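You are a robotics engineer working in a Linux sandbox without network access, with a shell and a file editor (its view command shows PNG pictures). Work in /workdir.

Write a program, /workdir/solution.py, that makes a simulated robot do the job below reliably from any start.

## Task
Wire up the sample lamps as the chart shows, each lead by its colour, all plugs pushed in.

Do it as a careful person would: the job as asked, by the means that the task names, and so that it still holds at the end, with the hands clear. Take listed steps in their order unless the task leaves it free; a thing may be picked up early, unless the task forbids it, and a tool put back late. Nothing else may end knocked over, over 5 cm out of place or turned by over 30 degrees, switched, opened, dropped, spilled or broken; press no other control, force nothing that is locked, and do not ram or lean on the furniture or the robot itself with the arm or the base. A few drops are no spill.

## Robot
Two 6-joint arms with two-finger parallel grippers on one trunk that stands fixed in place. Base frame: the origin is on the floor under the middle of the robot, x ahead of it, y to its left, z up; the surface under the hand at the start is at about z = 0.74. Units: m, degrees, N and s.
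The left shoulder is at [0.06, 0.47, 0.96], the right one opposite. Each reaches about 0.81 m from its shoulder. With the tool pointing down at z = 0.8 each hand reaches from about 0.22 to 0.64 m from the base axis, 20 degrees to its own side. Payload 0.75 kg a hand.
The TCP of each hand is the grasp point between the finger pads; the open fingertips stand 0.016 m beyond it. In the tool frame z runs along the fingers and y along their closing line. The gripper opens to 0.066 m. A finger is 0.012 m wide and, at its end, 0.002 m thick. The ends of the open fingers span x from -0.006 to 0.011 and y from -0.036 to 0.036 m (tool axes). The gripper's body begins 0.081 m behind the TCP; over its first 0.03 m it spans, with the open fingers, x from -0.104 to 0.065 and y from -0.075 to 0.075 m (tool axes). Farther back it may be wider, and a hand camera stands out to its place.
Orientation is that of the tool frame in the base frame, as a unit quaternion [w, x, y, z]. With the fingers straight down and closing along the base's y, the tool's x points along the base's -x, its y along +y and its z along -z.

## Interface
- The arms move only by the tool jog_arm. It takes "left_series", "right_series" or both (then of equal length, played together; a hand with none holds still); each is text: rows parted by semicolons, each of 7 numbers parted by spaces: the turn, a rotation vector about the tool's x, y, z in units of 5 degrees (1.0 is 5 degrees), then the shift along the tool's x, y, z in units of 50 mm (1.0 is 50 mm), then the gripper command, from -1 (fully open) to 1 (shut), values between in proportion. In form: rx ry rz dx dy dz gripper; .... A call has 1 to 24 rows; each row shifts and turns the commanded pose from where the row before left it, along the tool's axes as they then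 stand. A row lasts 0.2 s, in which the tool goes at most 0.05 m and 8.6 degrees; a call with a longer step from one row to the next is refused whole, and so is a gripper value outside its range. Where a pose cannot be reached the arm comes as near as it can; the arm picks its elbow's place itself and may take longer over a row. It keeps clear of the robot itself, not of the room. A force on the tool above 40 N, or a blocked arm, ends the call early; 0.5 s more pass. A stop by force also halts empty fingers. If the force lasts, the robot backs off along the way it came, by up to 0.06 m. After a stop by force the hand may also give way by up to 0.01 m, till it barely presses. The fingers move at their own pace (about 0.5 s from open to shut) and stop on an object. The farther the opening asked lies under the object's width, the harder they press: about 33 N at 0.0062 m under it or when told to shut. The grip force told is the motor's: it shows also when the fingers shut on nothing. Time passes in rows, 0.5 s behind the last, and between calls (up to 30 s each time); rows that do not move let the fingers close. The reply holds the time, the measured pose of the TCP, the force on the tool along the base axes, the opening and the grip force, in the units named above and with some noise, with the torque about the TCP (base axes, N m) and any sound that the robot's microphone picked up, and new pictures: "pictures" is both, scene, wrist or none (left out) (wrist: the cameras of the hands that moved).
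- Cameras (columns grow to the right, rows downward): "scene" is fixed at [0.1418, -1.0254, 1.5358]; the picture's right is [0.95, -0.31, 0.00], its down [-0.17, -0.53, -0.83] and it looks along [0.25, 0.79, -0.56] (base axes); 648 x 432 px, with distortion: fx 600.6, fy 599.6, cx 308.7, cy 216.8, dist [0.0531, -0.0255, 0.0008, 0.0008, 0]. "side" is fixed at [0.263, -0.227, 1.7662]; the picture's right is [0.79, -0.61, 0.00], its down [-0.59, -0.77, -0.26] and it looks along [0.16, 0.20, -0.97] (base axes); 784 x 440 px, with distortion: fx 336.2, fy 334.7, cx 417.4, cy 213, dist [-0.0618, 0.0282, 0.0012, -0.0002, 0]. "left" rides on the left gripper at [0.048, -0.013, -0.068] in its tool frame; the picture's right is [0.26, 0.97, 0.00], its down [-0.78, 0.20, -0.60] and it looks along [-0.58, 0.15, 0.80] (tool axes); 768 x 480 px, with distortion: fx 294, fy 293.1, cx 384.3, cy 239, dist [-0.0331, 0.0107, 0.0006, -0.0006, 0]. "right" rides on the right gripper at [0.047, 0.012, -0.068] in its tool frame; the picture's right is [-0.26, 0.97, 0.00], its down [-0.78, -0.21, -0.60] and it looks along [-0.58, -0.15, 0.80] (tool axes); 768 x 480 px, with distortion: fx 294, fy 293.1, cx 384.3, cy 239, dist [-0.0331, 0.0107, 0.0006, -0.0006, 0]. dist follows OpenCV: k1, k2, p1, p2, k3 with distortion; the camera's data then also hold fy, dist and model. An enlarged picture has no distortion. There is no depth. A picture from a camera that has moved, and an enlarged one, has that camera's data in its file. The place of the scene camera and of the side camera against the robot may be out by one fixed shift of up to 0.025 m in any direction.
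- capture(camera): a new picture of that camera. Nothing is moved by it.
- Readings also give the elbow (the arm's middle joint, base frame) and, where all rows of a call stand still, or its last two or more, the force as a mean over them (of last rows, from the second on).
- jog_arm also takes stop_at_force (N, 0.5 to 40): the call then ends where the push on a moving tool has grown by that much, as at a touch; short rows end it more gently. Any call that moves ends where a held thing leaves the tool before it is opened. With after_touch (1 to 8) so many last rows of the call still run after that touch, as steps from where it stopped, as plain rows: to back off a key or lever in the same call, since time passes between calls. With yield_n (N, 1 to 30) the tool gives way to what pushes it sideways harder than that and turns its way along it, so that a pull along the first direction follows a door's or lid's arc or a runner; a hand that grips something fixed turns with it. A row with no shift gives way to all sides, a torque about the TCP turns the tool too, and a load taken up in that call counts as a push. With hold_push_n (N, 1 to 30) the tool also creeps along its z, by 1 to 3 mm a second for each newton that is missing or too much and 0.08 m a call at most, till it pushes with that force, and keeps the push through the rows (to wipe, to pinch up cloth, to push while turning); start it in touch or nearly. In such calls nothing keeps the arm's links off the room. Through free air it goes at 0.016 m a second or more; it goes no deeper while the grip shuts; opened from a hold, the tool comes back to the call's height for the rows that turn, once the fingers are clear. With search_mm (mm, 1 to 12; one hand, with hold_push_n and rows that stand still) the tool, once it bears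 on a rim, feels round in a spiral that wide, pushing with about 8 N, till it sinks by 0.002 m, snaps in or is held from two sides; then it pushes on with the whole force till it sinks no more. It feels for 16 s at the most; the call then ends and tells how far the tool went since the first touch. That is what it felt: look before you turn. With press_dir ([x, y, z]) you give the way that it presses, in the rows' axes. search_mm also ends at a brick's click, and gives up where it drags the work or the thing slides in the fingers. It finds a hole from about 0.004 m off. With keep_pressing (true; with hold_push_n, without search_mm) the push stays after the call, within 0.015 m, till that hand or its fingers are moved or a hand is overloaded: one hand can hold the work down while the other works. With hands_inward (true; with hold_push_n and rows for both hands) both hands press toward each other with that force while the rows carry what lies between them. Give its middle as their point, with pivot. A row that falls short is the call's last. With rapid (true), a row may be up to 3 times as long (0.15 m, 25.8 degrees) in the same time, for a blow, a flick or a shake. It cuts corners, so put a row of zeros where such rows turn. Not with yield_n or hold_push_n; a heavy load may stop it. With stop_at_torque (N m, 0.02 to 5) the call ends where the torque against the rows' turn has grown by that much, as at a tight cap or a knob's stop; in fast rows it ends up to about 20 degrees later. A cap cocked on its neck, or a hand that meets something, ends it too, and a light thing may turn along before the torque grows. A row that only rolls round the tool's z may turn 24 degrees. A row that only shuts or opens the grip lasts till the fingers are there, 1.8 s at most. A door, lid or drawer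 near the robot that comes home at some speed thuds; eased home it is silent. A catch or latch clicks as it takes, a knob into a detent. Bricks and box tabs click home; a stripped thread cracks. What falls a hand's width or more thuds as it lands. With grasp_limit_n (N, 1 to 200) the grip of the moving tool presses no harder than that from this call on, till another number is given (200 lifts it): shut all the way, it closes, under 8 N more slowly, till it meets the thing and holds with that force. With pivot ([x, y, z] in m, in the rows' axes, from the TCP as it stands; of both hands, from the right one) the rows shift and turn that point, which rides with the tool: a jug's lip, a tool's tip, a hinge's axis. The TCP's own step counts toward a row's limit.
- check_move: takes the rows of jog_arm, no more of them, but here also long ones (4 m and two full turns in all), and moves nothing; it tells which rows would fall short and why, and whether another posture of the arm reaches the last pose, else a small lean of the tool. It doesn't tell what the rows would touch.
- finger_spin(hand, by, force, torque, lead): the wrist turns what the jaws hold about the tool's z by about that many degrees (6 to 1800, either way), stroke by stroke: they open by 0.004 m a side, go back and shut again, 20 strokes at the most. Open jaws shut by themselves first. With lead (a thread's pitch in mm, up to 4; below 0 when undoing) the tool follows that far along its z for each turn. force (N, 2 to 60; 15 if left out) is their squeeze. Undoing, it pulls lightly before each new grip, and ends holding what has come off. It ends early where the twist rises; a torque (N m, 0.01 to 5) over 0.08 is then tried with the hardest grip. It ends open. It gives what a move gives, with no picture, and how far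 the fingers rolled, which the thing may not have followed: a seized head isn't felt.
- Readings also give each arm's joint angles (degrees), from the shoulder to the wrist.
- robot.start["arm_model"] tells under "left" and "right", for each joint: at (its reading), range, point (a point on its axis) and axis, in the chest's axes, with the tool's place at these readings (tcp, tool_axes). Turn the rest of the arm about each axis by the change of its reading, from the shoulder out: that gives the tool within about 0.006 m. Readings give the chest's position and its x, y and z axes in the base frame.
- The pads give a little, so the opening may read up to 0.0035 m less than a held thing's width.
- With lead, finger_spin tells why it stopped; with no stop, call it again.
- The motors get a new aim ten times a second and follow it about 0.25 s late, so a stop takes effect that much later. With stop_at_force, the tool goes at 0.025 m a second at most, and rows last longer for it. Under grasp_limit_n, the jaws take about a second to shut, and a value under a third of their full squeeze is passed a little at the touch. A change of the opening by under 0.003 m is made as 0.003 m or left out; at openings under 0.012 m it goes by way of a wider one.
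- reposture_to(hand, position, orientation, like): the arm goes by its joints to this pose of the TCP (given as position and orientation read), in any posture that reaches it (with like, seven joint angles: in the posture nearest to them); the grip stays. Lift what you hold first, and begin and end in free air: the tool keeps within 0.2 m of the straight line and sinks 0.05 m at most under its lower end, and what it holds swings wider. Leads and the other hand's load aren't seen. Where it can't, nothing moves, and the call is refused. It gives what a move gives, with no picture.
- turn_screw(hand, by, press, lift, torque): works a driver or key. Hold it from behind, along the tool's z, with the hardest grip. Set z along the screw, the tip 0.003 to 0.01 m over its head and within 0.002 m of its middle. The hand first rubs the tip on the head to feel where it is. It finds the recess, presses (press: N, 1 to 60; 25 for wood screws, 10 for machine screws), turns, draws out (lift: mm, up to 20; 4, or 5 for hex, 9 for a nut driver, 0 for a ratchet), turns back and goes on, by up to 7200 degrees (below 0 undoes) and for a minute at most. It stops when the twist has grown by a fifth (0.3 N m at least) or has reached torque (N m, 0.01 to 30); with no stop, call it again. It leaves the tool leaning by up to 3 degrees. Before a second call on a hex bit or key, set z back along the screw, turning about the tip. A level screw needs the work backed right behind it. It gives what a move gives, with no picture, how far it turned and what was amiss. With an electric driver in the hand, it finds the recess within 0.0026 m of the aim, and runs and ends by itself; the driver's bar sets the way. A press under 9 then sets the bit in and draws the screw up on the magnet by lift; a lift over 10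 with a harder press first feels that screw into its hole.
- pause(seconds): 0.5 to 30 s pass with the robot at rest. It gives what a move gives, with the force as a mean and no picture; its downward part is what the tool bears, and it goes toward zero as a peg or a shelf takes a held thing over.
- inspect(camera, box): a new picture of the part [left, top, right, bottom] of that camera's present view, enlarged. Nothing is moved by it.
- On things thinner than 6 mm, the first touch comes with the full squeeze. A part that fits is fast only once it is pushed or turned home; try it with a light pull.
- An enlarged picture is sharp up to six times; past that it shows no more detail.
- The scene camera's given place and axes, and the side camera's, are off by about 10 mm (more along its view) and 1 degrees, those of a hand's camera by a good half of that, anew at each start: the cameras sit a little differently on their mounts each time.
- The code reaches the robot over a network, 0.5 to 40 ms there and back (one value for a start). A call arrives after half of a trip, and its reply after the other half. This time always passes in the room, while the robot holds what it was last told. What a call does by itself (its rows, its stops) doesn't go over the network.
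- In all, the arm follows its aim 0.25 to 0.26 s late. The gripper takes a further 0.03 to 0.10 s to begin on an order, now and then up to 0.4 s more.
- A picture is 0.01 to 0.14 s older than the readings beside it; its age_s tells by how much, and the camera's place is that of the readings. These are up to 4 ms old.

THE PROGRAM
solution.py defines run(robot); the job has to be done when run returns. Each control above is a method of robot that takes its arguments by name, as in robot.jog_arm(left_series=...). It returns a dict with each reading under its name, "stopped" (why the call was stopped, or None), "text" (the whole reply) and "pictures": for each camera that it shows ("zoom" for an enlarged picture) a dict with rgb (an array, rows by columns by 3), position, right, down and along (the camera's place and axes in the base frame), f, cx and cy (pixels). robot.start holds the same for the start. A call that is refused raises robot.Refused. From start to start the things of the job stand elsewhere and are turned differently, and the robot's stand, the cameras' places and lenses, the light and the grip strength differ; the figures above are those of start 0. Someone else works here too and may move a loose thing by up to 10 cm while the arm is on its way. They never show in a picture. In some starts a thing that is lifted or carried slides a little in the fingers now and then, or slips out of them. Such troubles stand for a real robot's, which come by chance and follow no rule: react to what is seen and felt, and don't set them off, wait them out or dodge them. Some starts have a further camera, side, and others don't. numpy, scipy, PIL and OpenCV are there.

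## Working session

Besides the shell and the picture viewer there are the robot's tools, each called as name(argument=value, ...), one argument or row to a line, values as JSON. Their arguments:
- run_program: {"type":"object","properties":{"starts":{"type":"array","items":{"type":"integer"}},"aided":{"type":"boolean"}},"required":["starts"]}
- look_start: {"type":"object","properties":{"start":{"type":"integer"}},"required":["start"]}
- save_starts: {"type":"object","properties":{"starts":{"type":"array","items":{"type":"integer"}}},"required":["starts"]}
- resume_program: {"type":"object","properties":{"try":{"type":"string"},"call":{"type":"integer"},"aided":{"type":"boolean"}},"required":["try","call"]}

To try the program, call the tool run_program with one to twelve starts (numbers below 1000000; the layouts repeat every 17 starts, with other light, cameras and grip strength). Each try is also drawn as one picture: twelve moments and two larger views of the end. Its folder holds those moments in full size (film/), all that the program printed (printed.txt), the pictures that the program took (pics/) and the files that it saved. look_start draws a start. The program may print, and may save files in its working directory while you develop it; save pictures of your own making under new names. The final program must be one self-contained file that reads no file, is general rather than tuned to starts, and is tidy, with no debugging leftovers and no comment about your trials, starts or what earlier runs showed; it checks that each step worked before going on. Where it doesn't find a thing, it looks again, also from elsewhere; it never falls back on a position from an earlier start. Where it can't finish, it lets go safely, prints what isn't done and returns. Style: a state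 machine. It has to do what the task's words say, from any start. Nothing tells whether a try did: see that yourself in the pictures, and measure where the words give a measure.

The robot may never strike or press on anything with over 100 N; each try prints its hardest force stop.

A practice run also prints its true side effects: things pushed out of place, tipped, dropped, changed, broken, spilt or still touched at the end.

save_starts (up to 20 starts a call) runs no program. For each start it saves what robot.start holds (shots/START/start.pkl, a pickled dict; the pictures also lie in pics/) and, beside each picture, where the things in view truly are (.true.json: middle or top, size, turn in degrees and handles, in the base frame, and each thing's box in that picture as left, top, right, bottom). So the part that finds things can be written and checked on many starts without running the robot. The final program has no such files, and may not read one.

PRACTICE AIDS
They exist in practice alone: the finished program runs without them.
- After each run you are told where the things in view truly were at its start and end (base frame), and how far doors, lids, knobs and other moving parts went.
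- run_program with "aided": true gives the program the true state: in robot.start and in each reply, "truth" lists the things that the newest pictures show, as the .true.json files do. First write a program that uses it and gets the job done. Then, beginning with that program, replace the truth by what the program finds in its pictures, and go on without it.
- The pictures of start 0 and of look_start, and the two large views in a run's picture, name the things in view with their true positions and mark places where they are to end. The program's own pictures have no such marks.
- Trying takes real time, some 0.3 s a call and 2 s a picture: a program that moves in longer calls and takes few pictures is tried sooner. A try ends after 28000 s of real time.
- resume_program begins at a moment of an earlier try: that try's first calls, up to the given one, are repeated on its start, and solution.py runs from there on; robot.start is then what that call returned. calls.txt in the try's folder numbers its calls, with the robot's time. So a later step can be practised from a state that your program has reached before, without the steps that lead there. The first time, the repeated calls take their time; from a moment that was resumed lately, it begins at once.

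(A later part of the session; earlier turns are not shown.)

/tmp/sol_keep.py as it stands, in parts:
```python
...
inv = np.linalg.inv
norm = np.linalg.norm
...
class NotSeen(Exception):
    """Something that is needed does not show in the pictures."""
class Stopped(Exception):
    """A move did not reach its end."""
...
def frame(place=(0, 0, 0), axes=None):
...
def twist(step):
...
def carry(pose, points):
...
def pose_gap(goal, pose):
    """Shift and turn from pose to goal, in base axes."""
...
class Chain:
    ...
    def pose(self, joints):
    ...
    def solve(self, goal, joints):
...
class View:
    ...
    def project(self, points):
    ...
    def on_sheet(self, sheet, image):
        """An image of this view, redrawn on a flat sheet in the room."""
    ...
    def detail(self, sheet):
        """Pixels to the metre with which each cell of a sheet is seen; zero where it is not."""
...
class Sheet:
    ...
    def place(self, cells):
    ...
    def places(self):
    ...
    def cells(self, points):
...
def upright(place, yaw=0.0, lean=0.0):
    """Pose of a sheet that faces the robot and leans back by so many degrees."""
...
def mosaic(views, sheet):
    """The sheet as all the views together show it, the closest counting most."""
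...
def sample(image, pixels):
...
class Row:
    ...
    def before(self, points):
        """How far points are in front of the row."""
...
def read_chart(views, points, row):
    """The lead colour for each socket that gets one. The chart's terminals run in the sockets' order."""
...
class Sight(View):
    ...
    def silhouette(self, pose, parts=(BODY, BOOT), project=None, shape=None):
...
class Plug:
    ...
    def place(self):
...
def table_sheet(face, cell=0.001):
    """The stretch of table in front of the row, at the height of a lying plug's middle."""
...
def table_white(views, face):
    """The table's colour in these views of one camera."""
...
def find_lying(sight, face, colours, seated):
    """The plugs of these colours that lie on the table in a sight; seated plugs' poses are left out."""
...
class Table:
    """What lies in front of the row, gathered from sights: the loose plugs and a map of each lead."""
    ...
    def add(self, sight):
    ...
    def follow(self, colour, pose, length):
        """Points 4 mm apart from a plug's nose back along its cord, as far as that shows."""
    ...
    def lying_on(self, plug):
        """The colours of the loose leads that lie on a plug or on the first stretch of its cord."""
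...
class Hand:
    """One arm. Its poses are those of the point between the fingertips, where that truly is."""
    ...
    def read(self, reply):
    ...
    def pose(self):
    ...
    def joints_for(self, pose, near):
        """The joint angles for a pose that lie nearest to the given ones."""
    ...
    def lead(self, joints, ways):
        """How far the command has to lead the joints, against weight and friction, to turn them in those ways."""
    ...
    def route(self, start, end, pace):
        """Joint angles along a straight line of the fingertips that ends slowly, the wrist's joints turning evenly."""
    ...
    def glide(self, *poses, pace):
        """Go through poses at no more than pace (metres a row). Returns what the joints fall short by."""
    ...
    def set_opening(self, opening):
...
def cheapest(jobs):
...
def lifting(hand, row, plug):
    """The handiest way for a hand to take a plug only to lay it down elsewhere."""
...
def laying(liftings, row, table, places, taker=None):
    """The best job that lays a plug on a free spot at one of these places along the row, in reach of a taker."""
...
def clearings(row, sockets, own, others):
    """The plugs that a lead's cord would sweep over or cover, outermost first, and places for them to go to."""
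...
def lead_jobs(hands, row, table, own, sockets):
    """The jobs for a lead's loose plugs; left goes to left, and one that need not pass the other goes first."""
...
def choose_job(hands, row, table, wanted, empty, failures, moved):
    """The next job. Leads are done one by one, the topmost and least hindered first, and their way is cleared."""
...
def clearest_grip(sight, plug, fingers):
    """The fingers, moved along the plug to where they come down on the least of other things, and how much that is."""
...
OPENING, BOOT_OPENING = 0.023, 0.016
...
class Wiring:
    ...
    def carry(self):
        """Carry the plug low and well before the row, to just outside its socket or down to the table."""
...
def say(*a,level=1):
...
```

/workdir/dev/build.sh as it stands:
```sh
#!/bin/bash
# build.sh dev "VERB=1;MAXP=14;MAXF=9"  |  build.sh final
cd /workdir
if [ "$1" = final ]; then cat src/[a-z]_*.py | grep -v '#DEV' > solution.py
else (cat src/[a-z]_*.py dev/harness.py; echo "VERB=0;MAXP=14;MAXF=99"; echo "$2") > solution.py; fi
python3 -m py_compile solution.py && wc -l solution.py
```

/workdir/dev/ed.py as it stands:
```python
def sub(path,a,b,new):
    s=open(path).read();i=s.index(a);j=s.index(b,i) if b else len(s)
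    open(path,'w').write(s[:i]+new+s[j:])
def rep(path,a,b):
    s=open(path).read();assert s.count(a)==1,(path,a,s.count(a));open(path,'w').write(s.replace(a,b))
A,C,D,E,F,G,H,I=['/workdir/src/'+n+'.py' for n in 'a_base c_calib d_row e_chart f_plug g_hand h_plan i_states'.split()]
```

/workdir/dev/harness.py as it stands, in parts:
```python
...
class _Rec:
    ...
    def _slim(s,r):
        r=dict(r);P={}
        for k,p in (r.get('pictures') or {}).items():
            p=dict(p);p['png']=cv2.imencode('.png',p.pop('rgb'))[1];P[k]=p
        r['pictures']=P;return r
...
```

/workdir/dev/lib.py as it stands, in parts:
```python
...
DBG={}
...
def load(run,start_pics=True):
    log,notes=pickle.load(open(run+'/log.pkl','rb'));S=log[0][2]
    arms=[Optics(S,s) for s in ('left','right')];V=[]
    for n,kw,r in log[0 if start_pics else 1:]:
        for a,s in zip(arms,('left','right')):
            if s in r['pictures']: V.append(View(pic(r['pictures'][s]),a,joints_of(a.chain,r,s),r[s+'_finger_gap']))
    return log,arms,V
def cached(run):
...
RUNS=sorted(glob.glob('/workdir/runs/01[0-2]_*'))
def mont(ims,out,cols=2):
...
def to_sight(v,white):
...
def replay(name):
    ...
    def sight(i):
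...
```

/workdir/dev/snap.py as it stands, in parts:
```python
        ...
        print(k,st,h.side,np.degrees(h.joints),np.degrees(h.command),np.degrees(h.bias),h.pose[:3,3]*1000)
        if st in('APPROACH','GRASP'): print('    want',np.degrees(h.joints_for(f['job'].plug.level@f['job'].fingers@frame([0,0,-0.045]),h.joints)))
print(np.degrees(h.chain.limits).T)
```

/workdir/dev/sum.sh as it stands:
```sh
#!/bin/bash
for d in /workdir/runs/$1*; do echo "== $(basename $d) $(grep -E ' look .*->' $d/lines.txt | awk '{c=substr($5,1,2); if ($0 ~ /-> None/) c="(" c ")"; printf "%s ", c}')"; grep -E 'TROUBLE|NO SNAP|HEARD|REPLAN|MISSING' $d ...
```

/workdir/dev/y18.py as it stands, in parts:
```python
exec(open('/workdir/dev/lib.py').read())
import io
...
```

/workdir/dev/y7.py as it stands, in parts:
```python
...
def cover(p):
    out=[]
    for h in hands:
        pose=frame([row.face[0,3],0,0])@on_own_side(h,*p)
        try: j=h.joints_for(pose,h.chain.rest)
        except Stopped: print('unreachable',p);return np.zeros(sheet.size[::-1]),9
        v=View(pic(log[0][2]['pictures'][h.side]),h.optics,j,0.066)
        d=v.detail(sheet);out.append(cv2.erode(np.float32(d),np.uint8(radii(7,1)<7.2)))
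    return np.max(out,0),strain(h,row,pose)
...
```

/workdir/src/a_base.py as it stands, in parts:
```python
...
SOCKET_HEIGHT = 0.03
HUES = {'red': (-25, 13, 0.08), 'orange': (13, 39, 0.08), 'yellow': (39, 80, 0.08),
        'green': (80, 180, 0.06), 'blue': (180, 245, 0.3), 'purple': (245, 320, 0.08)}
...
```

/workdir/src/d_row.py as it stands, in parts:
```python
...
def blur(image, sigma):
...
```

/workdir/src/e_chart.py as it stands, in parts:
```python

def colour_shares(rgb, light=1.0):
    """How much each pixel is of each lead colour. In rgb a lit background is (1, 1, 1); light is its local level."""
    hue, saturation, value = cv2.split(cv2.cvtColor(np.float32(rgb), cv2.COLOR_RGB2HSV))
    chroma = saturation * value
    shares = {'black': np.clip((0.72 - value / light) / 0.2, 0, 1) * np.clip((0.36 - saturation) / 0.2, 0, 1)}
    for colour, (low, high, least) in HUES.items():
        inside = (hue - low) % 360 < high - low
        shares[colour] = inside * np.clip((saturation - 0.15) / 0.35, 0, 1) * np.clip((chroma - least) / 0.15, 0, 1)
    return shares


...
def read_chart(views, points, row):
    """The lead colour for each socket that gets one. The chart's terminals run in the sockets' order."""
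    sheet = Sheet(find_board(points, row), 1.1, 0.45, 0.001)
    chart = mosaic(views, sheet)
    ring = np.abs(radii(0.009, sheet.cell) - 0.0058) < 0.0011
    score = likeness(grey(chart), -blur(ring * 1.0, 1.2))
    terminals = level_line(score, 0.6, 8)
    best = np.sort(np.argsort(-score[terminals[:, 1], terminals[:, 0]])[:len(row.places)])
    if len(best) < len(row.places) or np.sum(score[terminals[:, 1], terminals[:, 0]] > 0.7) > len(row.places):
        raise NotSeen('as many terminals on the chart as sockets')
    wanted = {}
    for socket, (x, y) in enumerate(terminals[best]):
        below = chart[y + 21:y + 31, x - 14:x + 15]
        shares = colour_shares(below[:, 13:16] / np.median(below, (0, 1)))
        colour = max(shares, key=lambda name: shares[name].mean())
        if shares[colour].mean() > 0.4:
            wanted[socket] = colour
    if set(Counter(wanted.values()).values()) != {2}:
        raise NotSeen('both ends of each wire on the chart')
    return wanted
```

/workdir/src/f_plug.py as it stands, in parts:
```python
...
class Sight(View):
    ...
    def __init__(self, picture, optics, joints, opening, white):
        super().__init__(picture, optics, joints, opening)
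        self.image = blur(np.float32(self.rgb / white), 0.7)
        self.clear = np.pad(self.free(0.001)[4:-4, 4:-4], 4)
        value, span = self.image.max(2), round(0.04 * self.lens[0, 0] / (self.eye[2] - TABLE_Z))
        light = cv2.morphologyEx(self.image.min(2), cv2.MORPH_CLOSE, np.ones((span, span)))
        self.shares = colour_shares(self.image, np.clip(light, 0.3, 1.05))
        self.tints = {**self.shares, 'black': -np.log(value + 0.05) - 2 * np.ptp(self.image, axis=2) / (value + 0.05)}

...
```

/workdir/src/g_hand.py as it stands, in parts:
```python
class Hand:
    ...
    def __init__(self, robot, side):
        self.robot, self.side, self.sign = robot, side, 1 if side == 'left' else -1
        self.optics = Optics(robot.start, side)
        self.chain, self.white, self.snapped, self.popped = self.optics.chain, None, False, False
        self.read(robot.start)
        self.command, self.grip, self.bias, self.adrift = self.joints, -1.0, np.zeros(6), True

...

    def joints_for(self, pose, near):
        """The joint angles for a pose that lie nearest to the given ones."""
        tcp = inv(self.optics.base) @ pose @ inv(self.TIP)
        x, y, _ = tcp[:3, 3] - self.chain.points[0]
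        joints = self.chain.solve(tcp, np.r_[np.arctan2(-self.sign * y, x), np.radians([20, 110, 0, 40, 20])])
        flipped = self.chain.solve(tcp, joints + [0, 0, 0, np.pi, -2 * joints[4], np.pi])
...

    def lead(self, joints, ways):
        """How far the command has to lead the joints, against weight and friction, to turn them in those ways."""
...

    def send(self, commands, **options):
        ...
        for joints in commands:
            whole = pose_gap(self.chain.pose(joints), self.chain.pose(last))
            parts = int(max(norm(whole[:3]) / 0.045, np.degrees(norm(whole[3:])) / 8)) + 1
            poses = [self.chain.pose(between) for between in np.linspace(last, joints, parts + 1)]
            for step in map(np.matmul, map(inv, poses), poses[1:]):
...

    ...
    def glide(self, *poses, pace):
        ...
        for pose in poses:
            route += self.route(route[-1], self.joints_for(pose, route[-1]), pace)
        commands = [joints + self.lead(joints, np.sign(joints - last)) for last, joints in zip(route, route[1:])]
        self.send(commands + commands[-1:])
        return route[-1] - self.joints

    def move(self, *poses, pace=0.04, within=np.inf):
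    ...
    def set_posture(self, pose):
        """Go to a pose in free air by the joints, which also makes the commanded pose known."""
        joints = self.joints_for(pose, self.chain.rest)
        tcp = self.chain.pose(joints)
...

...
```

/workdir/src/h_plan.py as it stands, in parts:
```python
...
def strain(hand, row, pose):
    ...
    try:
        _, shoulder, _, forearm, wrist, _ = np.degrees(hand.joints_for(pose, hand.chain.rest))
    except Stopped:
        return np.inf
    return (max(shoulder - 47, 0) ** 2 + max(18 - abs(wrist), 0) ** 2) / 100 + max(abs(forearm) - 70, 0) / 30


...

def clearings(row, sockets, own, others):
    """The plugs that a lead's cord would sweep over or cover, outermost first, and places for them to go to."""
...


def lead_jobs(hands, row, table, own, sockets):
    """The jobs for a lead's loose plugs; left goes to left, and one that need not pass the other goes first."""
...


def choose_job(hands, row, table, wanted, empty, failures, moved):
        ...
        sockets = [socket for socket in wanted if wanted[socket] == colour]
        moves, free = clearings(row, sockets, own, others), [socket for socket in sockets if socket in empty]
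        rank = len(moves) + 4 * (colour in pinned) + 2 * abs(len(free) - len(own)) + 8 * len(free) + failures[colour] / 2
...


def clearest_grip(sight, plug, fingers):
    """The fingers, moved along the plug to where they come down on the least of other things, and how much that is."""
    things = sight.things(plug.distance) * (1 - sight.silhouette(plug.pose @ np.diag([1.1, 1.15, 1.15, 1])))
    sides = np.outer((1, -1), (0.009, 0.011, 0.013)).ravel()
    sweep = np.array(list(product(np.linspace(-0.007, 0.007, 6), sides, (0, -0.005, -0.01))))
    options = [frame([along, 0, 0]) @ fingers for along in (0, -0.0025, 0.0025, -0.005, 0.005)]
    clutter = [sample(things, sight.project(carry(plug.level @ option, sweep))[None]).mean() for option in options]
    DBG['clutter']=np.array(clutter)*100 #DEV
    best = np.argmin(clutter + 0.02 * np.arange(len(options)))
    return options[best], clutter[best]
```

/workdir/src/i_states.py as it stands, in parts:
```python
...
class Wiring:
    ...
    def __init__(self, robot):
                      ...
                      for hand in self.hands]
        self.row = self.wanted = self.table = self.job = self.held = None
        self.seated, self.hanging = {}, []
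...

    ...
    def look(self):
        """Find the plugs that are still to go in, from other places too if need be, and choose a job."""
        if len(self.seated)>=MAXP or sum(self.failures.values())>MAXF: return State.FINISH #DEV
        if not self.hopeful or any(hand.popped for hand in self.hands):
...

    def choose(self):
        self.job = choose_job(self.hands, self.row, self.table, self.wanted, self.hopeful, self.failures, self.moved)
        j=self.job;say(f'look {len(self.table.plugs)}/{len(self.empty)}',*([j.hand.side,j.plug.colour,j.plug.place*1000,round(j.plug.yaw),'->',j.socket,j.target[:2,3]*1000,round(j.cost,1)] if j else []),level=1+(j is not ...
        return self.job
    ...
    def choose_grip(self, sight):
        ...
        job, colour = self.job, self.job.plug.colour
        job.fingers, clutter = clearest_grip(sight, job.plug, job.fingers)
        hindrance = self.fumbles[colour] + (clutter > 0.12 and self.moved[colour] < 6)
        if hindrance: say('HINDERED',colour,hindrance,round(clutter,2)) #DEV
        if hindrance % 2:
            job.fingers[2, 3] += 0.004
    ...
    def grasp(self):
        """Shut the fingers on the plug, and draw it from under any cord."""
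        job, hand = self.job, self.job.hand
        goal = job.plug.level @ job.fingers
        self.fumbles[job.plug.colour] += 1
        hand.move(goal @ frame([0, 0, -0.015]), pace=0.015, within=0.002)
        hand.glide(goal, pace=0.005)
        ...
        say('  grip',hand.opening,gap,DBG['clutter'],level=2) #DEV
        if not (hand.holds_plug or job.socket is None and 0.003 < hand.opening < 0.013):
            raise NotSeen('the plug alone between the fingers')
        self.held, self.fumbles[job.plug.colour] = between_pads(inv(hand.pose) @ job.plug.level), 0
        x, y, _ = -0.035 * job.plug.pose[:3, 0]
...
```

```bash
cd /workdir && python3 - <<'EOF'
exec(open('/workdir/dev/ed.py').read())
sub(G,"    def joints_for","    def lead(self",'''    def joints_for(self, pose):
        """The joint angles for a pose, with the wrist bent downward: the arm does not follow past a straight wrist."""
        tcp = inv(self.optics.base) @ pose @ inv(self.TIP)
        x, y, _ = tcp[:3, 3] - self.chain.points[0]
        joints = self.chain.solve(tcp, np.r_[np.arctan2(-self.sign * y, x), np.radians([20, 110, 0, 40, 20])])
        if np.sin(joints[4] - self.optics.offsets[4]) < 0:
            joints = self.chain.solve(tcp, joints + [0, 0, 0, np.pi, -2 * joints[4], np.pi])
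        angles, (low, high) = (joints - self.optics.offsets + np.pi) % (2 * np.pi) - np.pi, self.chain.limits.T
        spare = min(*(angles - low), *(high - angles), angles[4])
        if spare < np.radians(2) or norm(pose_gap(tcp, self.chain.pose(joints))) > 1e-4:
            raise Stopped('out of reach')
        return angles

''')
rep(G,'''            whole = pose_gap(self.chain.pose(joints), self.chain.pose(last))
''','''            whole = pose_gap(inv(self.chain.pose(last)) @ self.chain.pose(joints), frame())
''')
rep(G,"poses = [self.chain.pose(between) for between in np.linspace(last, joints, parts + 1)]","poses = [twist(share * whole) for share in np.linspace(0, 1, parts + 1)]")
rep(G,"self.joints_for(pose, route[-1]), pace)","self.joints_for(pose), pace)")
rep(G,"self.joints_for(pose, self.chain.rest)","self.joints_for(pose)")
rep(G,'''        return route[-1] - self.joints
''','''        if np.abs(route[-1] - self.joints).max() > np.radians(20):
            self.adrift = True
            raise Stopped('the arm did not follow')
        return route[-1] - self.joints
''')
rep(H,"hand.joints_for(pose, hand.chain.rest)","hand.joints_for(pose)")
rep(H,"max(18 - abs(wrist), 0)","max(18 - wrist, 0)")
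EOF
grep -n "joints_for" src/*.py; sed -i 's/h.joints_for(pose,h.chain.rest)/h.joints_for(pose)/' dev/y7.py; sed -i 's/@frame(\[0,0,-0.045\]),h.joints)/@frame([0,0,-0.045]))/' dev/snap.py
sed -i 's/        if len(self.seated)>=MAXP or/        if len(self.seated)>=MAXP or sum(self.moved.values())>=MAXP or/' src/i_states.py; bash dev/build.sh dev "VERB=2;MAXP=1;MAXF=14"
```

```text
src/g_hand.py:40:    def joints_for(self, pose):
src/g_hand.py:97:            route += self.route(route[-1], self.joints_for(pose), pace)
src/g_hand.py:143:        joints = self.joints_for(pose)
src/h_plan.py:39:        _, shoulder, _, forearm, wrist, _ = np.degrees(hand.joints_for(pose))
1515 solution.py
```

run_program(
  starts=[176],
)

```text
start 176: the program ran to its end; ended at 162 s after 74 calls; force stops 0; side effects: none; picture: runs/035_start176/film.png
truly, at the start (base frame, m): red lead middle [0.333, 0.064, 0.742]; red plug middle [0.424, 0.125, 0.747], turned -70.0 degrees; red plug middle [0.442, 0.076, 0.747], turned -70.0 degrees; orange lead middle [0.311, 0.394, 0.742]; orange plug middle [0.416, 0.36, 0.747], turned -122.0 degrees; orange plug middle [0.388, 0.315, 0.747], turned -122.0 degrees; blue lead middle [0.257, -0.037, 0.742]; blue plug middle [0.363, -0.009, 0.747], turned -89.0 degrees; blue plug middle [0.364, -0.061, 0.747], turned -89.0 degrees; green lead middle [0.346, -0.163, 0.742]; green plug middle [0.456, -0.167, 0.747], turned -106.0 degrees; green plug middle [0.443, -0.217, 0.747], turned -106.0 degrees; yellow lead middle [0.306, -0.333, 0.742]; yellow plug middle [0.406, -0.288, 0.747], turned -80.0 degrees; yellow plug middle [0.416, -0.34, 0.747], turned -80.0 degrees; purple lead middle [0.35, -0.105, 0.75]
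truly, at the end (base frame, m): red lead middle [0.333, 0.064, 0.742]; red plug middle [0.424, 0.125, 0.747], turned -70.0 degrees; red plug middle [0.442, 0.076, 0.747], turned -70.0 degrees; orange lead middle [0.311, 0.394, 0.742]; orange plug middle [0.416, 0.36, 0.747], turned -122.0 degrees; orange plug middle [0.388, 0.315, 0.747], turned -122.0 degrees; blue lead middle [0.257, -0.037, 0.742]; blue plug middle [0.364, -0.061, 0.747], turned -89.0 degrees; green lead middle [0.346, -0.163, 0.742]; green plug middle [0.456, -0.167, 0.747], turned -106.0 degrees; green plug middle [0.443, -0.217, 0.747], turned -106.0 degrees; yellow lead middle [0.306, -0.333, 0.742]; yellow plug middle [0.406, -0.288, 0.747], turned -80.0 degrees; yellow plug middle [0.416, -0.34, 0.747], turned -80.0 degrees; purple lead middle [0.35, -0.105, 0.75]; purple plug middle [0.432, -0.039, 0.747], turned -64.0 degrees
[52] look 13/14 left black [426.1 212.2 747. ] 0 -> 4 [500.3 150.5] 0.1
[52]   leads bla18/2 red20/4 gre22/2P ora22/2P pur25/9 yel27/11 blu30/12
[56]   hover 1.5 [427.  213.1 746.5] [-1.1  2. ] 0.85
[59]   grip 0.0129 [ 0.3  0.1 -0.2] [0. 0. 0. 0. 0.]
[63]   held [ 1.  -0.1  0.5] [ 0.   0.4 -0.3] 0.87 0.87
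[65]   push enter F [-6.2 -0.5 -0.6] [ 0.1 -1.8  0.2] [-5.6  2.6  4.2] None False
[66]   push 8 F [-3.9 -0.4 -0.9] [-0.  -2.  -0.2] [-13.2   4.2   2.2] [-22.7  11.7   7. ] False
[67]   push 14 F [-0.3 -0.2 -0.8] [-0.1 -2.4 -0.5] [-22.4   8.6  -2.5] [-29.5  13.    5.9] True
Not done: black plug in socket 1 from the left, orange plug in socket 2 from the left, orange plug in socket 3 from the left, red plug in socket 4 from the left, purple plug in socket 6 from the left, red plug in socket 7 from the left, purple plug in socket 8 from the left, yellow plug in socket 9 from the left, blue plug in socket 10 from the left, yellow plug in socket 11 from the left, blue plug in socket 12 from the left, green plug in socket 13 from the left, green plug in socket 14 from the left
calls 75 time 161.8 cpu 19
```

```bash
cd /workdir && cat > dev/y5.py <<'EOF'
# planner on recorded looks: y5.py RUN[:n-th look] ...
exec(open('/workdir/dev/lib.py').read())
ims=[]
for a in sys.argv[1:]:
    r,k=(a+':0').split(':')[:2];log,notes,row,wanted,sight,lines=replay(r);t0=time.time()
    L=[l for l in lines if ' look ' in l];i=int(L[int(k)][1:L[int(k)].index(']')])
    class R: start={**log[0][2]}
    hands=[Hand(R,s) for s in ('left','right')];idx=[j for j in range(i-6,i+1) if log[j][2]['pictures']];S=[sight(j) for j in idx]
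    for h in hands: h.optics=[s for j,s in zip(idx,S) if h.side in log[j][2]['pictures']][0].optics
    T=Table(row.face,set(wanted.values()),[],[])
    for j,s in zip(idx,S):
        T.add(s);print(j,*[f'{p.colour[:3]}{p.place[1]*1000:.0f}/{p.score:.2f}/{p.fit:.2f}' for p in find_lying(s,row.face,set(wanted.values()),[])])
    j=choose_job(hands,row,T,wanted,wanted,Counter(),Counter())
    print(a,len(T.plugs),[(p.colour[:3],T.lying_on(p)) for p in T.plugs if T.lying_on(p)],*[f'{c}{r:g}/{m}{p}' for c,r,m,p in DBG['leads']],'=>',j.plug.colour,j.socket,j.target[:2,3],round(time.time()-t0,1))
    im=np.ascontiguousarray(np.uint8(mosaic(S,T.sheet)))
    for p in T.plugs:
        for u in T.sheet.cells(T.follow(p.colour,p.level,0.12)): cv2.circle(im,tuple(np.int32(u)),1,(255,255,255),-1)
    ims.append(im[:300,120:-50])
mont(ims,'m1.png',1)
EOF
python3 dev/y5.py 035_start176
```

```text
47 ora355/0.88/0.96 ora311/0.86/0.93 bla214/0.78/1.00 bla265/0.77/1.00 red73/0.84/0.96 red121/0.83/0.97
48 blu-14/0.86/0.96 pur-43/0.79/0.91 pur-90/0.79/0.96 gre-171/0.77/0.97 gre-222/0.77/0.96 yel-344/0.88/0.92 yel-293/0.87/0.95
51 bla212/0.78/1.00 bla264/0.78/0.98 red120/0.85/0.97
52 pur-89/0.72/0.99 gre-171/0.80/0.97 gre-221/0.79/0.99 yel-292/0.89/0.95
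035_start176 13 [('ora', {'yellow'}), ('gre', {'purple'})] bla18/2 red20/4 gre22/2P ora22/2P pur25/9 yel27/11 blu30/12 => black 4 [0.5  0.15] 8.0
```

View /workdir/v/m1.png

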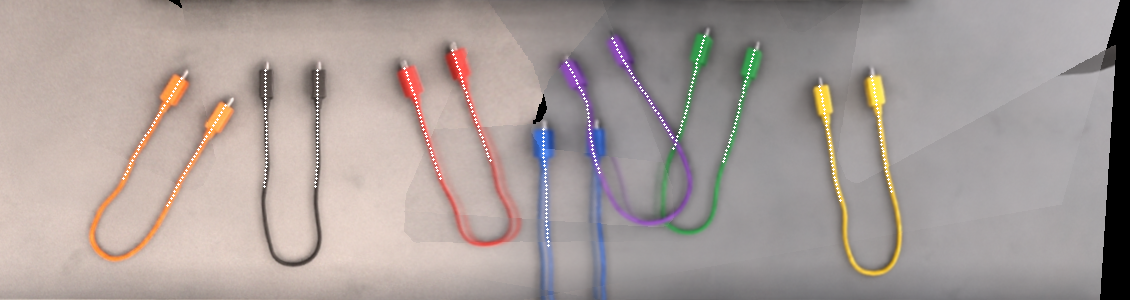

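```bash
cd /workdir && cat > dev/y19.py <<'EOF'
exec(open('/workdir/dev/lib.py').read())
def hist(s):
    h,sa,v=cv2.split(cv2.cvtColor(s.image,cv2.COLOR_RGB2HSV));m=np.zeros(h.shape,np.uint8)
    P=np.array([[0.49,0.55,0.745],[0.49,-0.55,0.745],[0.28,-0.55,0.745],[0.28,0.55,0.745]])
    sh=table_sheet(upright([0.5,0,0.77]));H=s.on_sheet(sh,h);ok=(s.on_sheet(sh,np.float32((sa>0.5)&(sa*v>0.25)&(s.clear>0)))>0.99)&(s.detail(sh)>500);ok[250:]=0
    rgb=s.on_sheet(sh,s.rgb);out=[]
    for lo,hi in((0,13),(13,42),(42,80)):
        k=ok&(H>lo)&(H<hi)
        out.append(f"{np.int32(np.percentile(H[k],[5,50,95]))}{np.int32(np.median(rgb[k],0))}" if k.sum()>200 else '-')
    return ' '.join(out[1:])
log,notes,row,wanted,sight,lines=replay('035_start176');print([n for n in notes if n[0]=='cal'][0][-1])
for i in (47,48,51,52): print(i,hist(sight(i)))
for run in RUNS:
    k=int(run.split('start')[1]);arms,V,pts=cached(run);face=upright([0.56 if k%17 in(13,16) else 0.508,0,0.77]);o=[]
    for a,i in((0,2),(1,12)):
        W=table_white([v for v in V if v.optics is arms[a]],face);o.append(f'{np.int32(W)} '+hist(to_sight(V[i],W)))
    print(k,' || '.join(o))
EOF
python3 dev/y19.py
```

```text
[array([179., 160., 153.]), array([131., 128., 127.])]
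47 [25 30 37][253 154  76] -
48 - [43 47 54][247 206  76]
51 [27 32 39][253 159  78] -
52 - [43 46 48][234 193  62]
102 [148 145 146] [20 24 25][240 138  67] - || [126 130 129] - [45 47 49][226 200  62]
103 [147 141 141] [22 24 26][246 133  66] - || [136 135 134] - [44 48 51][250 214  65]
104 [129 127 129] [20 24 25][212 110  49] - || [115 119 120] - [44 46 49][236 200  59]
105 [142 139 138] [21 23 24][235 123  58] - || [110 115 118] - [44 46 48][214 185  56]
106 [168 160 160] [21 31 36][254 172  92] - || [143 144 147] - [45 52 59][253 231  77]
107 [137 136 134] [20 24 25][247 145  74] - || [138 137 135] - [45 50 53][254 226  72]
108 [132 127 128] [21 24 26][234 129  62] - || [123 125 125] - [47 55 57][254 244  74]
109 [154 147 145] [20 24 28][249 139  70] - || [112 116 119] - [44 48 50][231 210  70]
110 [137 140 145] [19 24 25][254 157  90] - || [137 138 141] - [45 48 50][244 213  70]
111 [144 140 139] [22 24 26][238 138  69] - || [135 136 137] - [46 50 55][253 226  82]
112 [127 131 136] [21 23 25][236 134  65] - || [133 137 139] - [44 47 49][232 202  64]
113 [151 154 155] [19 30 32][254 185 107] - || [127 125 125] - [45 48 50][235 202  68]
114 [136 131 130] [21 23 25][223 120  56] - || [131 129 128] - [45 49 50][234 200  60]
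115 [131 131 134] [20 22 24][208 108  51] - || [137 137 138] - [45 51 55][254 231  84]
116 [148 147 150] [20 24 26][230 131  67] - || [138 135 134] - [46 55 62][255 238  85]
117 [130 125 126] [22 25 28][251 137  64] - || [136 137 134] - [45 48 51][231 199  66]
118 [137 131 133] [22 23 24][227 121  59] - || [100 100 103] - [44 47 49][227 192  53]
```

```bash
cd /workdir && python3 - <<'EOF'
exec(open('/workdir/dev/ed.py').read())
rep(F,"        self.image = blur(np.float32(self.rgb / white), 0.7)\n","        self.image = blur(balanced(self.rgb, white), 0.7)\n")
rep(E,"def colour_shares",'''def balanced(rgb, white):
    """A picture in units of a white. Where red is burnt out in a warm colour, it is estimated from the blue."""
    image = np.float32(rgb / white)
    burnt = (rgb[..., 0] > 248) & (rgb[..., 1] < 220) & (rgb[..., 2] < 130)
    image[..., 0] = np.maximum(image[..., 0], 3 * image[..., 2] * burnt)
    return image


def colour_shares''')
rep(E,"colour_shares(below[:, 13:16] / np.median(below, (0, 1)))","colour_shares(balanced(below[:, 13:16], np.median(below, (0, 1))))\n        DBG.setdefault('chart',[]).append((np.median(below,(0,1)),below[:,14].mean(0),cv2.cvtColor(balanced(below[:,14:15],np.median(below,(0,1))),cv2.COLOR_RGB2HSV).mean((0,1)),max(s.mean() for s in shares.values()))) #DEV")
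rep(A,"'orange': (13, 39, 0.08), 'yellow': (39, 80, 0.08)","'orange': (13, 40, 0.08), 'yellow': (40, 80, 0.08)")
EOF
python3 dev/y19.py | head -5; sed -n '/^class Row/,$p' src/d_row.py | head -40; ls dev/*.py | xargs grep -l read_chart
```

```text
[array([179., 160., 153.]), array([131., 128., 127.])]
47 [23 27 33][253 155  76] -
48 - [43 46 54][246 206  75]
51 [25 30 32][253 159  78] -
52 - [43 46 48][234 193  62]
class Row:
    """The line of sockets, refined together with the arms' errors from all sightings of it."""

    def __init__(self, views, arms, certainty):
        self.arms, self.face = arms, find_face(views)
        self.places = find_sockets(views, self.face)
        self.rough = all_errors(arms)
        self.stiffness = np.linalg.cholesky(0.1 * certainty + np.diag(np.tile(Optics.SPREAD, 2) ** -2.0)).T
        self.fingers = [sight_fingers([view for view in views if view.optics is arm]) for arm in arms]
        self.sightings = []
        self.refine(views)

    @property
    def yaw(self):
        return np.degrees(np.arctan2(self.face[1, 2], self.face[0, 2]))

    @property
    def table(self):
        return self.face[2, 3] - SOCKET_HEIGHT

    def before(self, points):
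        """How far points are in front of the row."""
        return (self.face[:3, 3] - points) @ self.face[:3, 2]

    def refine(self, views):
        for view in views:
            seen = {k: sight_socket(view, self.face, place) for k, place in enumerate(self.places)}
            seen = {k: pixel for k, pixel in seen.items() if pixel is not None}
            if seen:
                self.sightings.append((view, list(seen), np.array(list(seen.values()))))
        along = (self.places - self.face[:3, 3]) @ self.face[:3, 0]
        guess = np.r_[all_errors(self.arms), self.face[0, 3], self.places[0, 2], self.yaw, along]
        fit = least_squares(self.misses, guess, loss='soft_l1', x_scale='jac', max_nfev=12)
        self.misses(fit.x)
        DBG['fit']=fit #DEV

    def misses(self, values):
        errors, (depth, height, yaw), along = np.split(values, [len(self.rough), len(self.rough) + 3])
        correct_all(self.arms, errors, {view for view, *_ in self.sightings + self.fingers})
        self.face = upright([depth, 0, height], yaw)
dev/q7.py
```

```bash
cd /workdir && cat > dev/y20.py <<'EOF'
exec(open('/workdir/dev/lib.py').read())
class RR: pass
for run in RUNS:
    k=int(run.split('start')[1]);arms,V,pts=cached(run);r=RR();r.face=upright([0.56 if k%17 in(13,16) else 0.508,0,0.77]);r.places=np.zeros((15,3));DBG['chart']=[]
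    try: w=read_chart(V,pts,r)
    except NotSeen as e: w=e
    C=DBG['chart'];print(k,''.join(c[0] for c in w.values()) if isinstance(w,dict) else w,np.int32(C[1][0]),np.int32(C[1][1]),'hue',*[int(C[i][2][0]) for i in (1,2,8,10,3,5,9,12)],'blk',np.round(C[0][2][1:],2),np.round(C[4][2][1:],2),'min',round(min(c[3] for c in C[:14]),2),round(C[14][3],2))
EOF
python3 dev/y20.py
```

```text
102 boorbprpybybgg [237 232 224] [229 151  98] hue 24 24 49 48 2 271 220 134 blk [0.01 0.41] [0.02 0.35] min 0.74 0.0
103 boorbprpybybgg [235 225 211] [223 135  78] hue 23 24 51 49 2 271 220 134 blk [0.05 0.28] [0.04 0.3 ] min 0.91 0.0
104 boorbprpybybgg [191 187 179] [193 107  56] hue 22 22 48 48 1 269 220 135 blk [0.01 0.25] [0.01 0.25] min 0.94 0.0
105 boorbprpybybgg [225 215 203] [220 135  83] hue 23 22 48 48 2 269 221 134 blk [0.03 0.32] [0.03 0.35] min 0.68 0.0
106 boorbprpybybgg [245 241 233] [232 155  98] hue 25 25 50 49 2 277 221 134 blk [0.12 0.37] [0.11 0.37] min 0.7 0.0
107 boorbprpybybgg [228 219 204] [223 135  78] hue 23 22 49 48 2 270 220 134 blk [0.06 0.3 ] [0.03 0.32] min 0.85 0.0
108 boorbprpybybgg [215 204 196] [209 122  68] hue 23 23 49 48 1 271 219 134 blk [0.07 0.24] [0.05 0.27] min 0.9 0.0
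109 boorbprpybybgg [227 215 201] [222 138  87] hue 23 23 48 48 2 270 220 135 blk [0.04 0.39] [0.06 0.37] min 0.8 0.0
110 boorbprpybybgg [216 213 211] [213 126  74] hue 22 22 50 48 0 269 220 135 blk [0.03 0.28] [0.02 0.29] min 0.82 0.0
111 boorbprpybybgg [233 224 213] [229 136  75] hue 24 24 49 49 1 272 221 133 blk [0.05 0.28] [0.04 0.3 ] min 0.64 0.0
112 boorbprpybybgg [220 217 213] [211 133  79] hue 24 23 49 48 1 269 220 135 blk [0.03 0.25] [0.02 0.27] min 0.93 0.0
113 boorbprpybybgg [237 235 232] [225 151  86] hue 28 27 51 49 2 271 221 133 blk [0.05 0.3 ] [0.03 0.31] min 0.66 0.0
114 boorbprpybybgg [227 215 200] [222 132  77] hue 23 23 49 48 2 271 221 134 blk [0.08 0.31] [0.06 0.32] min 0.84 0.0
115 boorbprpybybgg [206 200 193] [200 122  76] hue 22 23 51 49 1 270 221 133 blk [0.03 0.32] [0.03 0.32] min 0.6 0.0
116 boorbprpybybgg [220 215 208] [216 133  83] hue 22 22 49 49 1 269 221 133 blk [0.01 0.3 ] [0.01 0.32] min 0.7 0.0
117 boorbprpybybgg [211 204 194] [208 119  61] hue 24 23 49 49 1 271 220 135 blk [0.06 0.25] [0.04 0.28] min 0.95 0.0
118 boorbprpybybgg [196 184 175] [192 106  58] hue 22 22 47 48 1 270 220 134 blk [0.05 0.25] [0.06 0.24] min 0.94 0.0
```

```bash
cd /workdir && python3 - <<'EOF'
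exec(open('/workdir/dev/ed.py').read())
sub(H,"def clearings","def lead_jobs",'''def clearing(row, way, sockets, own, others, margin):
    """The plugs to one side that a lead's cord would sweep over or lie by, outermost first, and places for them."""
    ends, starts = way * row.places[sockets, 1], [way * plug.place[1] for plug in own]
    edge, goal, moves = max(*ends, *starts), None, []
    for plug in sorted(others, key=lambda plug: way * plug.place[1]):
        lead = np.mean([way * other.place[1] for other in others if other.colour == plug.colour])
        bound = goal + 0.035 if goal else max(edge, max(ends) + max(margin, 0.025 * (row.before(plug.place) < 0.075)))
        if lead > (min(*ends, *starts) + edge) / 2 and way * plug.place[1] < bound:
            goal = (goal or edge) + 0.05
            moves.insert(0, (plug, way * (goal + np.array([0, -0.01, 0.01, 0.02]))))
    return moves if len(moves) < 3 or not margin else clearing(row, way, sockets, own, others, 0)


''')
sub(H,"        moves, free = clearings(","def clearest_grip",'''        moves, free = [], [socket for socket in sockets if socket in empty]
        rank = 4 * (colour in pinned) + 2 * abs(len(free) - len(own)) + 8 * len(free) + failures[colour] / 2
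        for way in 1, -1:
            side = clearing(row, way, sockets, own, others, 0.023)
            doable = len(side) < 5 and all(plug.colour not in pinned and moved[plug.colour] < 4 for plug, _ in side)
            moves += side[:doable]
            rank += len(side) * (1 if doable else 1.5)
        leads.append((rank, colour, own, free, moves))
    DBG['leads']=[(c[:3],r,len(m),'P'*(c in pinned)) for r,c,_,_,m in sorted(leads)] #DEV
    for _, _, own, free, moves in sorted(leads):
        job = cheapest(laying([lifting(hand, row, plug) for hand in hands], row, table, places) for plug, places in moves)
        job = job or cheapest(lead_jobs(hands, row, table, own, free))
        if job:
            return job
    return None


''')
sub(H,"def clearest_grip",None,'''def clearest_grip(sight, plug, fingers):
    """The fingers, moved along the plug to where they meet the least of other things; how much each finger meets."""
    things = sight.things(plug.distance) * (1 - sight.silhouette(plug.pose @ np.diag([1.1, 1.15, 1.15, 1])))
    sweep = np.array(list(product(np.linspace(-0.007, 0.007, 6), (0.009, 0.011, 0.013), (0, -0.005, -0.01))))
    options = [frame([along, 0, 0]) @ fingers for along in (0, -0.0025, 0.0025, -0.005, 0.005)]
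    zones = [carry(plug.level @ option, [sweep, sweep * [1, -1, 1]]) for option in options]
    clutter = np.array([sample(things, sight.project(zone)).mean(1) for zone in zones])
    DBG['clutter']=clutter.mean(1)*100 #DEV
    best = np.argmin(clutter.mean(1) + 0.02 * np.arange(len(options)))
    return options[best], clutter[best]
''')
rep(I,'''        job.fingers, clutter = clearest_grip(sight, job.plug, job.fingers)
        hindrance = self.fumbles[colour] + (clutter > 0.12 and self.moved[colour] < 6)
        if hindrance: say('HINDERED',colour,hindrance,round(clutter,2)) #DEV
''','''        job.fingers, (left, right) = clearest_grip(sight, job.plug, job.fingers)
        self.free_side = np.copysign(1, (right - left) * job.plug.pose[0, 0])
        hindrance = self.fumbles[colour] + (left + right > 0.24 and self.moved[colour] < 6)
        if hindrance: say('HINDERED',colour,hindrance,round(left,2),round(right,2)) #DEV
''')
rep(I,"self.job = self.held = None","self.job = self.held = self.free_side = None")
rep(I,'''        if not (hand.holds_plug or job.socket is None and 0.003 < hand.opening < 0.013):
            raise NotSeen('the plug alone between the fingers')
''','''        hand.widths += [hand.opening] * hand.holds_plug
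        alone = hand.holds_plug and (hand.opening < np.median(hand.widths) + 0.00015 or self.failures[colour] > 3)
        if not (alone or job.socket is None and 0.003 < hand.opening < 0.008):
            hand.set_opening(OPENING)
            hand.glide(frame([0, 0.025 * self.free_side, 0]) @ hand.pose, pace=0.008)
            raise NotSeen('the plug alone between the fingers')
''')
rep(I,'''        """Shut the fingers on the plug, and draw it from under any cord."""
        job, hand = self.job, self.job.hand
''','''        """Take the plug and draw it from under any cord. If a cord is pinched with it, only nudge it aside."""
        job, hand, colour = self.job, self.job.hand, self.job.plug.colour
''')
rep(I,"        self.fumbles[job.plug.colour] += 1\n","        self.fumbles[colour] += 1\n")
rep(I,"self.held, self.fumbles[job.plug.colour] =","self.held, self.fumbles[colour] =")
rep(G,"        self.chain, self.white, self.snapped, self.popped = self.optics.chain, None, False, False\n","        self.chain, self.white, self.widths = self.optics.chain, None, []\n        self.snapped = self.popped = False\n")
EOF
python3 dev/y5.py 035_start176 032_start168 031_start155 031_start159 | grep start; bash dev/build.sh dev "VERB=0;MAXP=99;MAXF=14"
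```

```text
035_start176 13 [('gre', {'purple'})] bla18/1 ora18/1 red20/1 gre22/1P pur29.5/0 yel32.5/0 blu36/0 => orange None [0.41 0.46] 7.5
032_start168 14 [('red', {'purple'})] bla18/1 gre18/1 ora18/1 blu20/1 pur25/0 yel33/1 red36/1P => orange None [0.43 0.53] 5.4
031_start155 13 [] ora16/0 red17/1 gre18/1 pur19/1 bla20/1 blu20/1 yel31.5/1 => orange 2 [0.49 0.16] 6.0
031_start159 13 [('blu', {'purple'}), ('gre', {'purple'})] bla18/1 ora19/1 gre22/1P red22/1 pur26/1 blu29/1P yel32.5/0 => orange None [0.4  0.46] 6.0
1531 solution.py
```

```bash
cd /workdir && sed -i "s/cv2.imencode('.png',p.pop('rgb'))\[1\]/cv2.imencode('.jpg',p.pop('rgb'),[cv2.IMWRITE_JPEG_QUALITY,97,cv2.IMWRITE_JPEG_SAMPLING_FACTOR,cv2.IMWRITE_JPEG_SAMPLING_FACTOR_444])[1]/" dev/harness.py && python3 -c "
import cv2;im=cv2.imread('start0/pics/000_left.png');print(len(cv2.imencode('.jpg',im,[cv2.IMWRITE_JPEG_QUALITY,97,cv2.IMWRITE_JPEG_SAMPLING_FACTOR,cv2.IMWRITE_JPEG_SAMPLING_FACTOR_444])[1]))" && sed -i 's/ or sum(self.moved.values())>=MAXP//' src/i_states.py && sed -i "s/grep -E 'TROUBLE|NO SNAP|HEARD|REPLAN|MISSING'/grep -E 'TROUBLE|NO SNAP|HEARD|REPLAN|MISSING|HINDERED|BUG'/" dev/sum.sh && bash dev/build.sh dev "VERB=0;MAXP=99;MAXF=14"
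```

```text
239857
1531 solution.py
```

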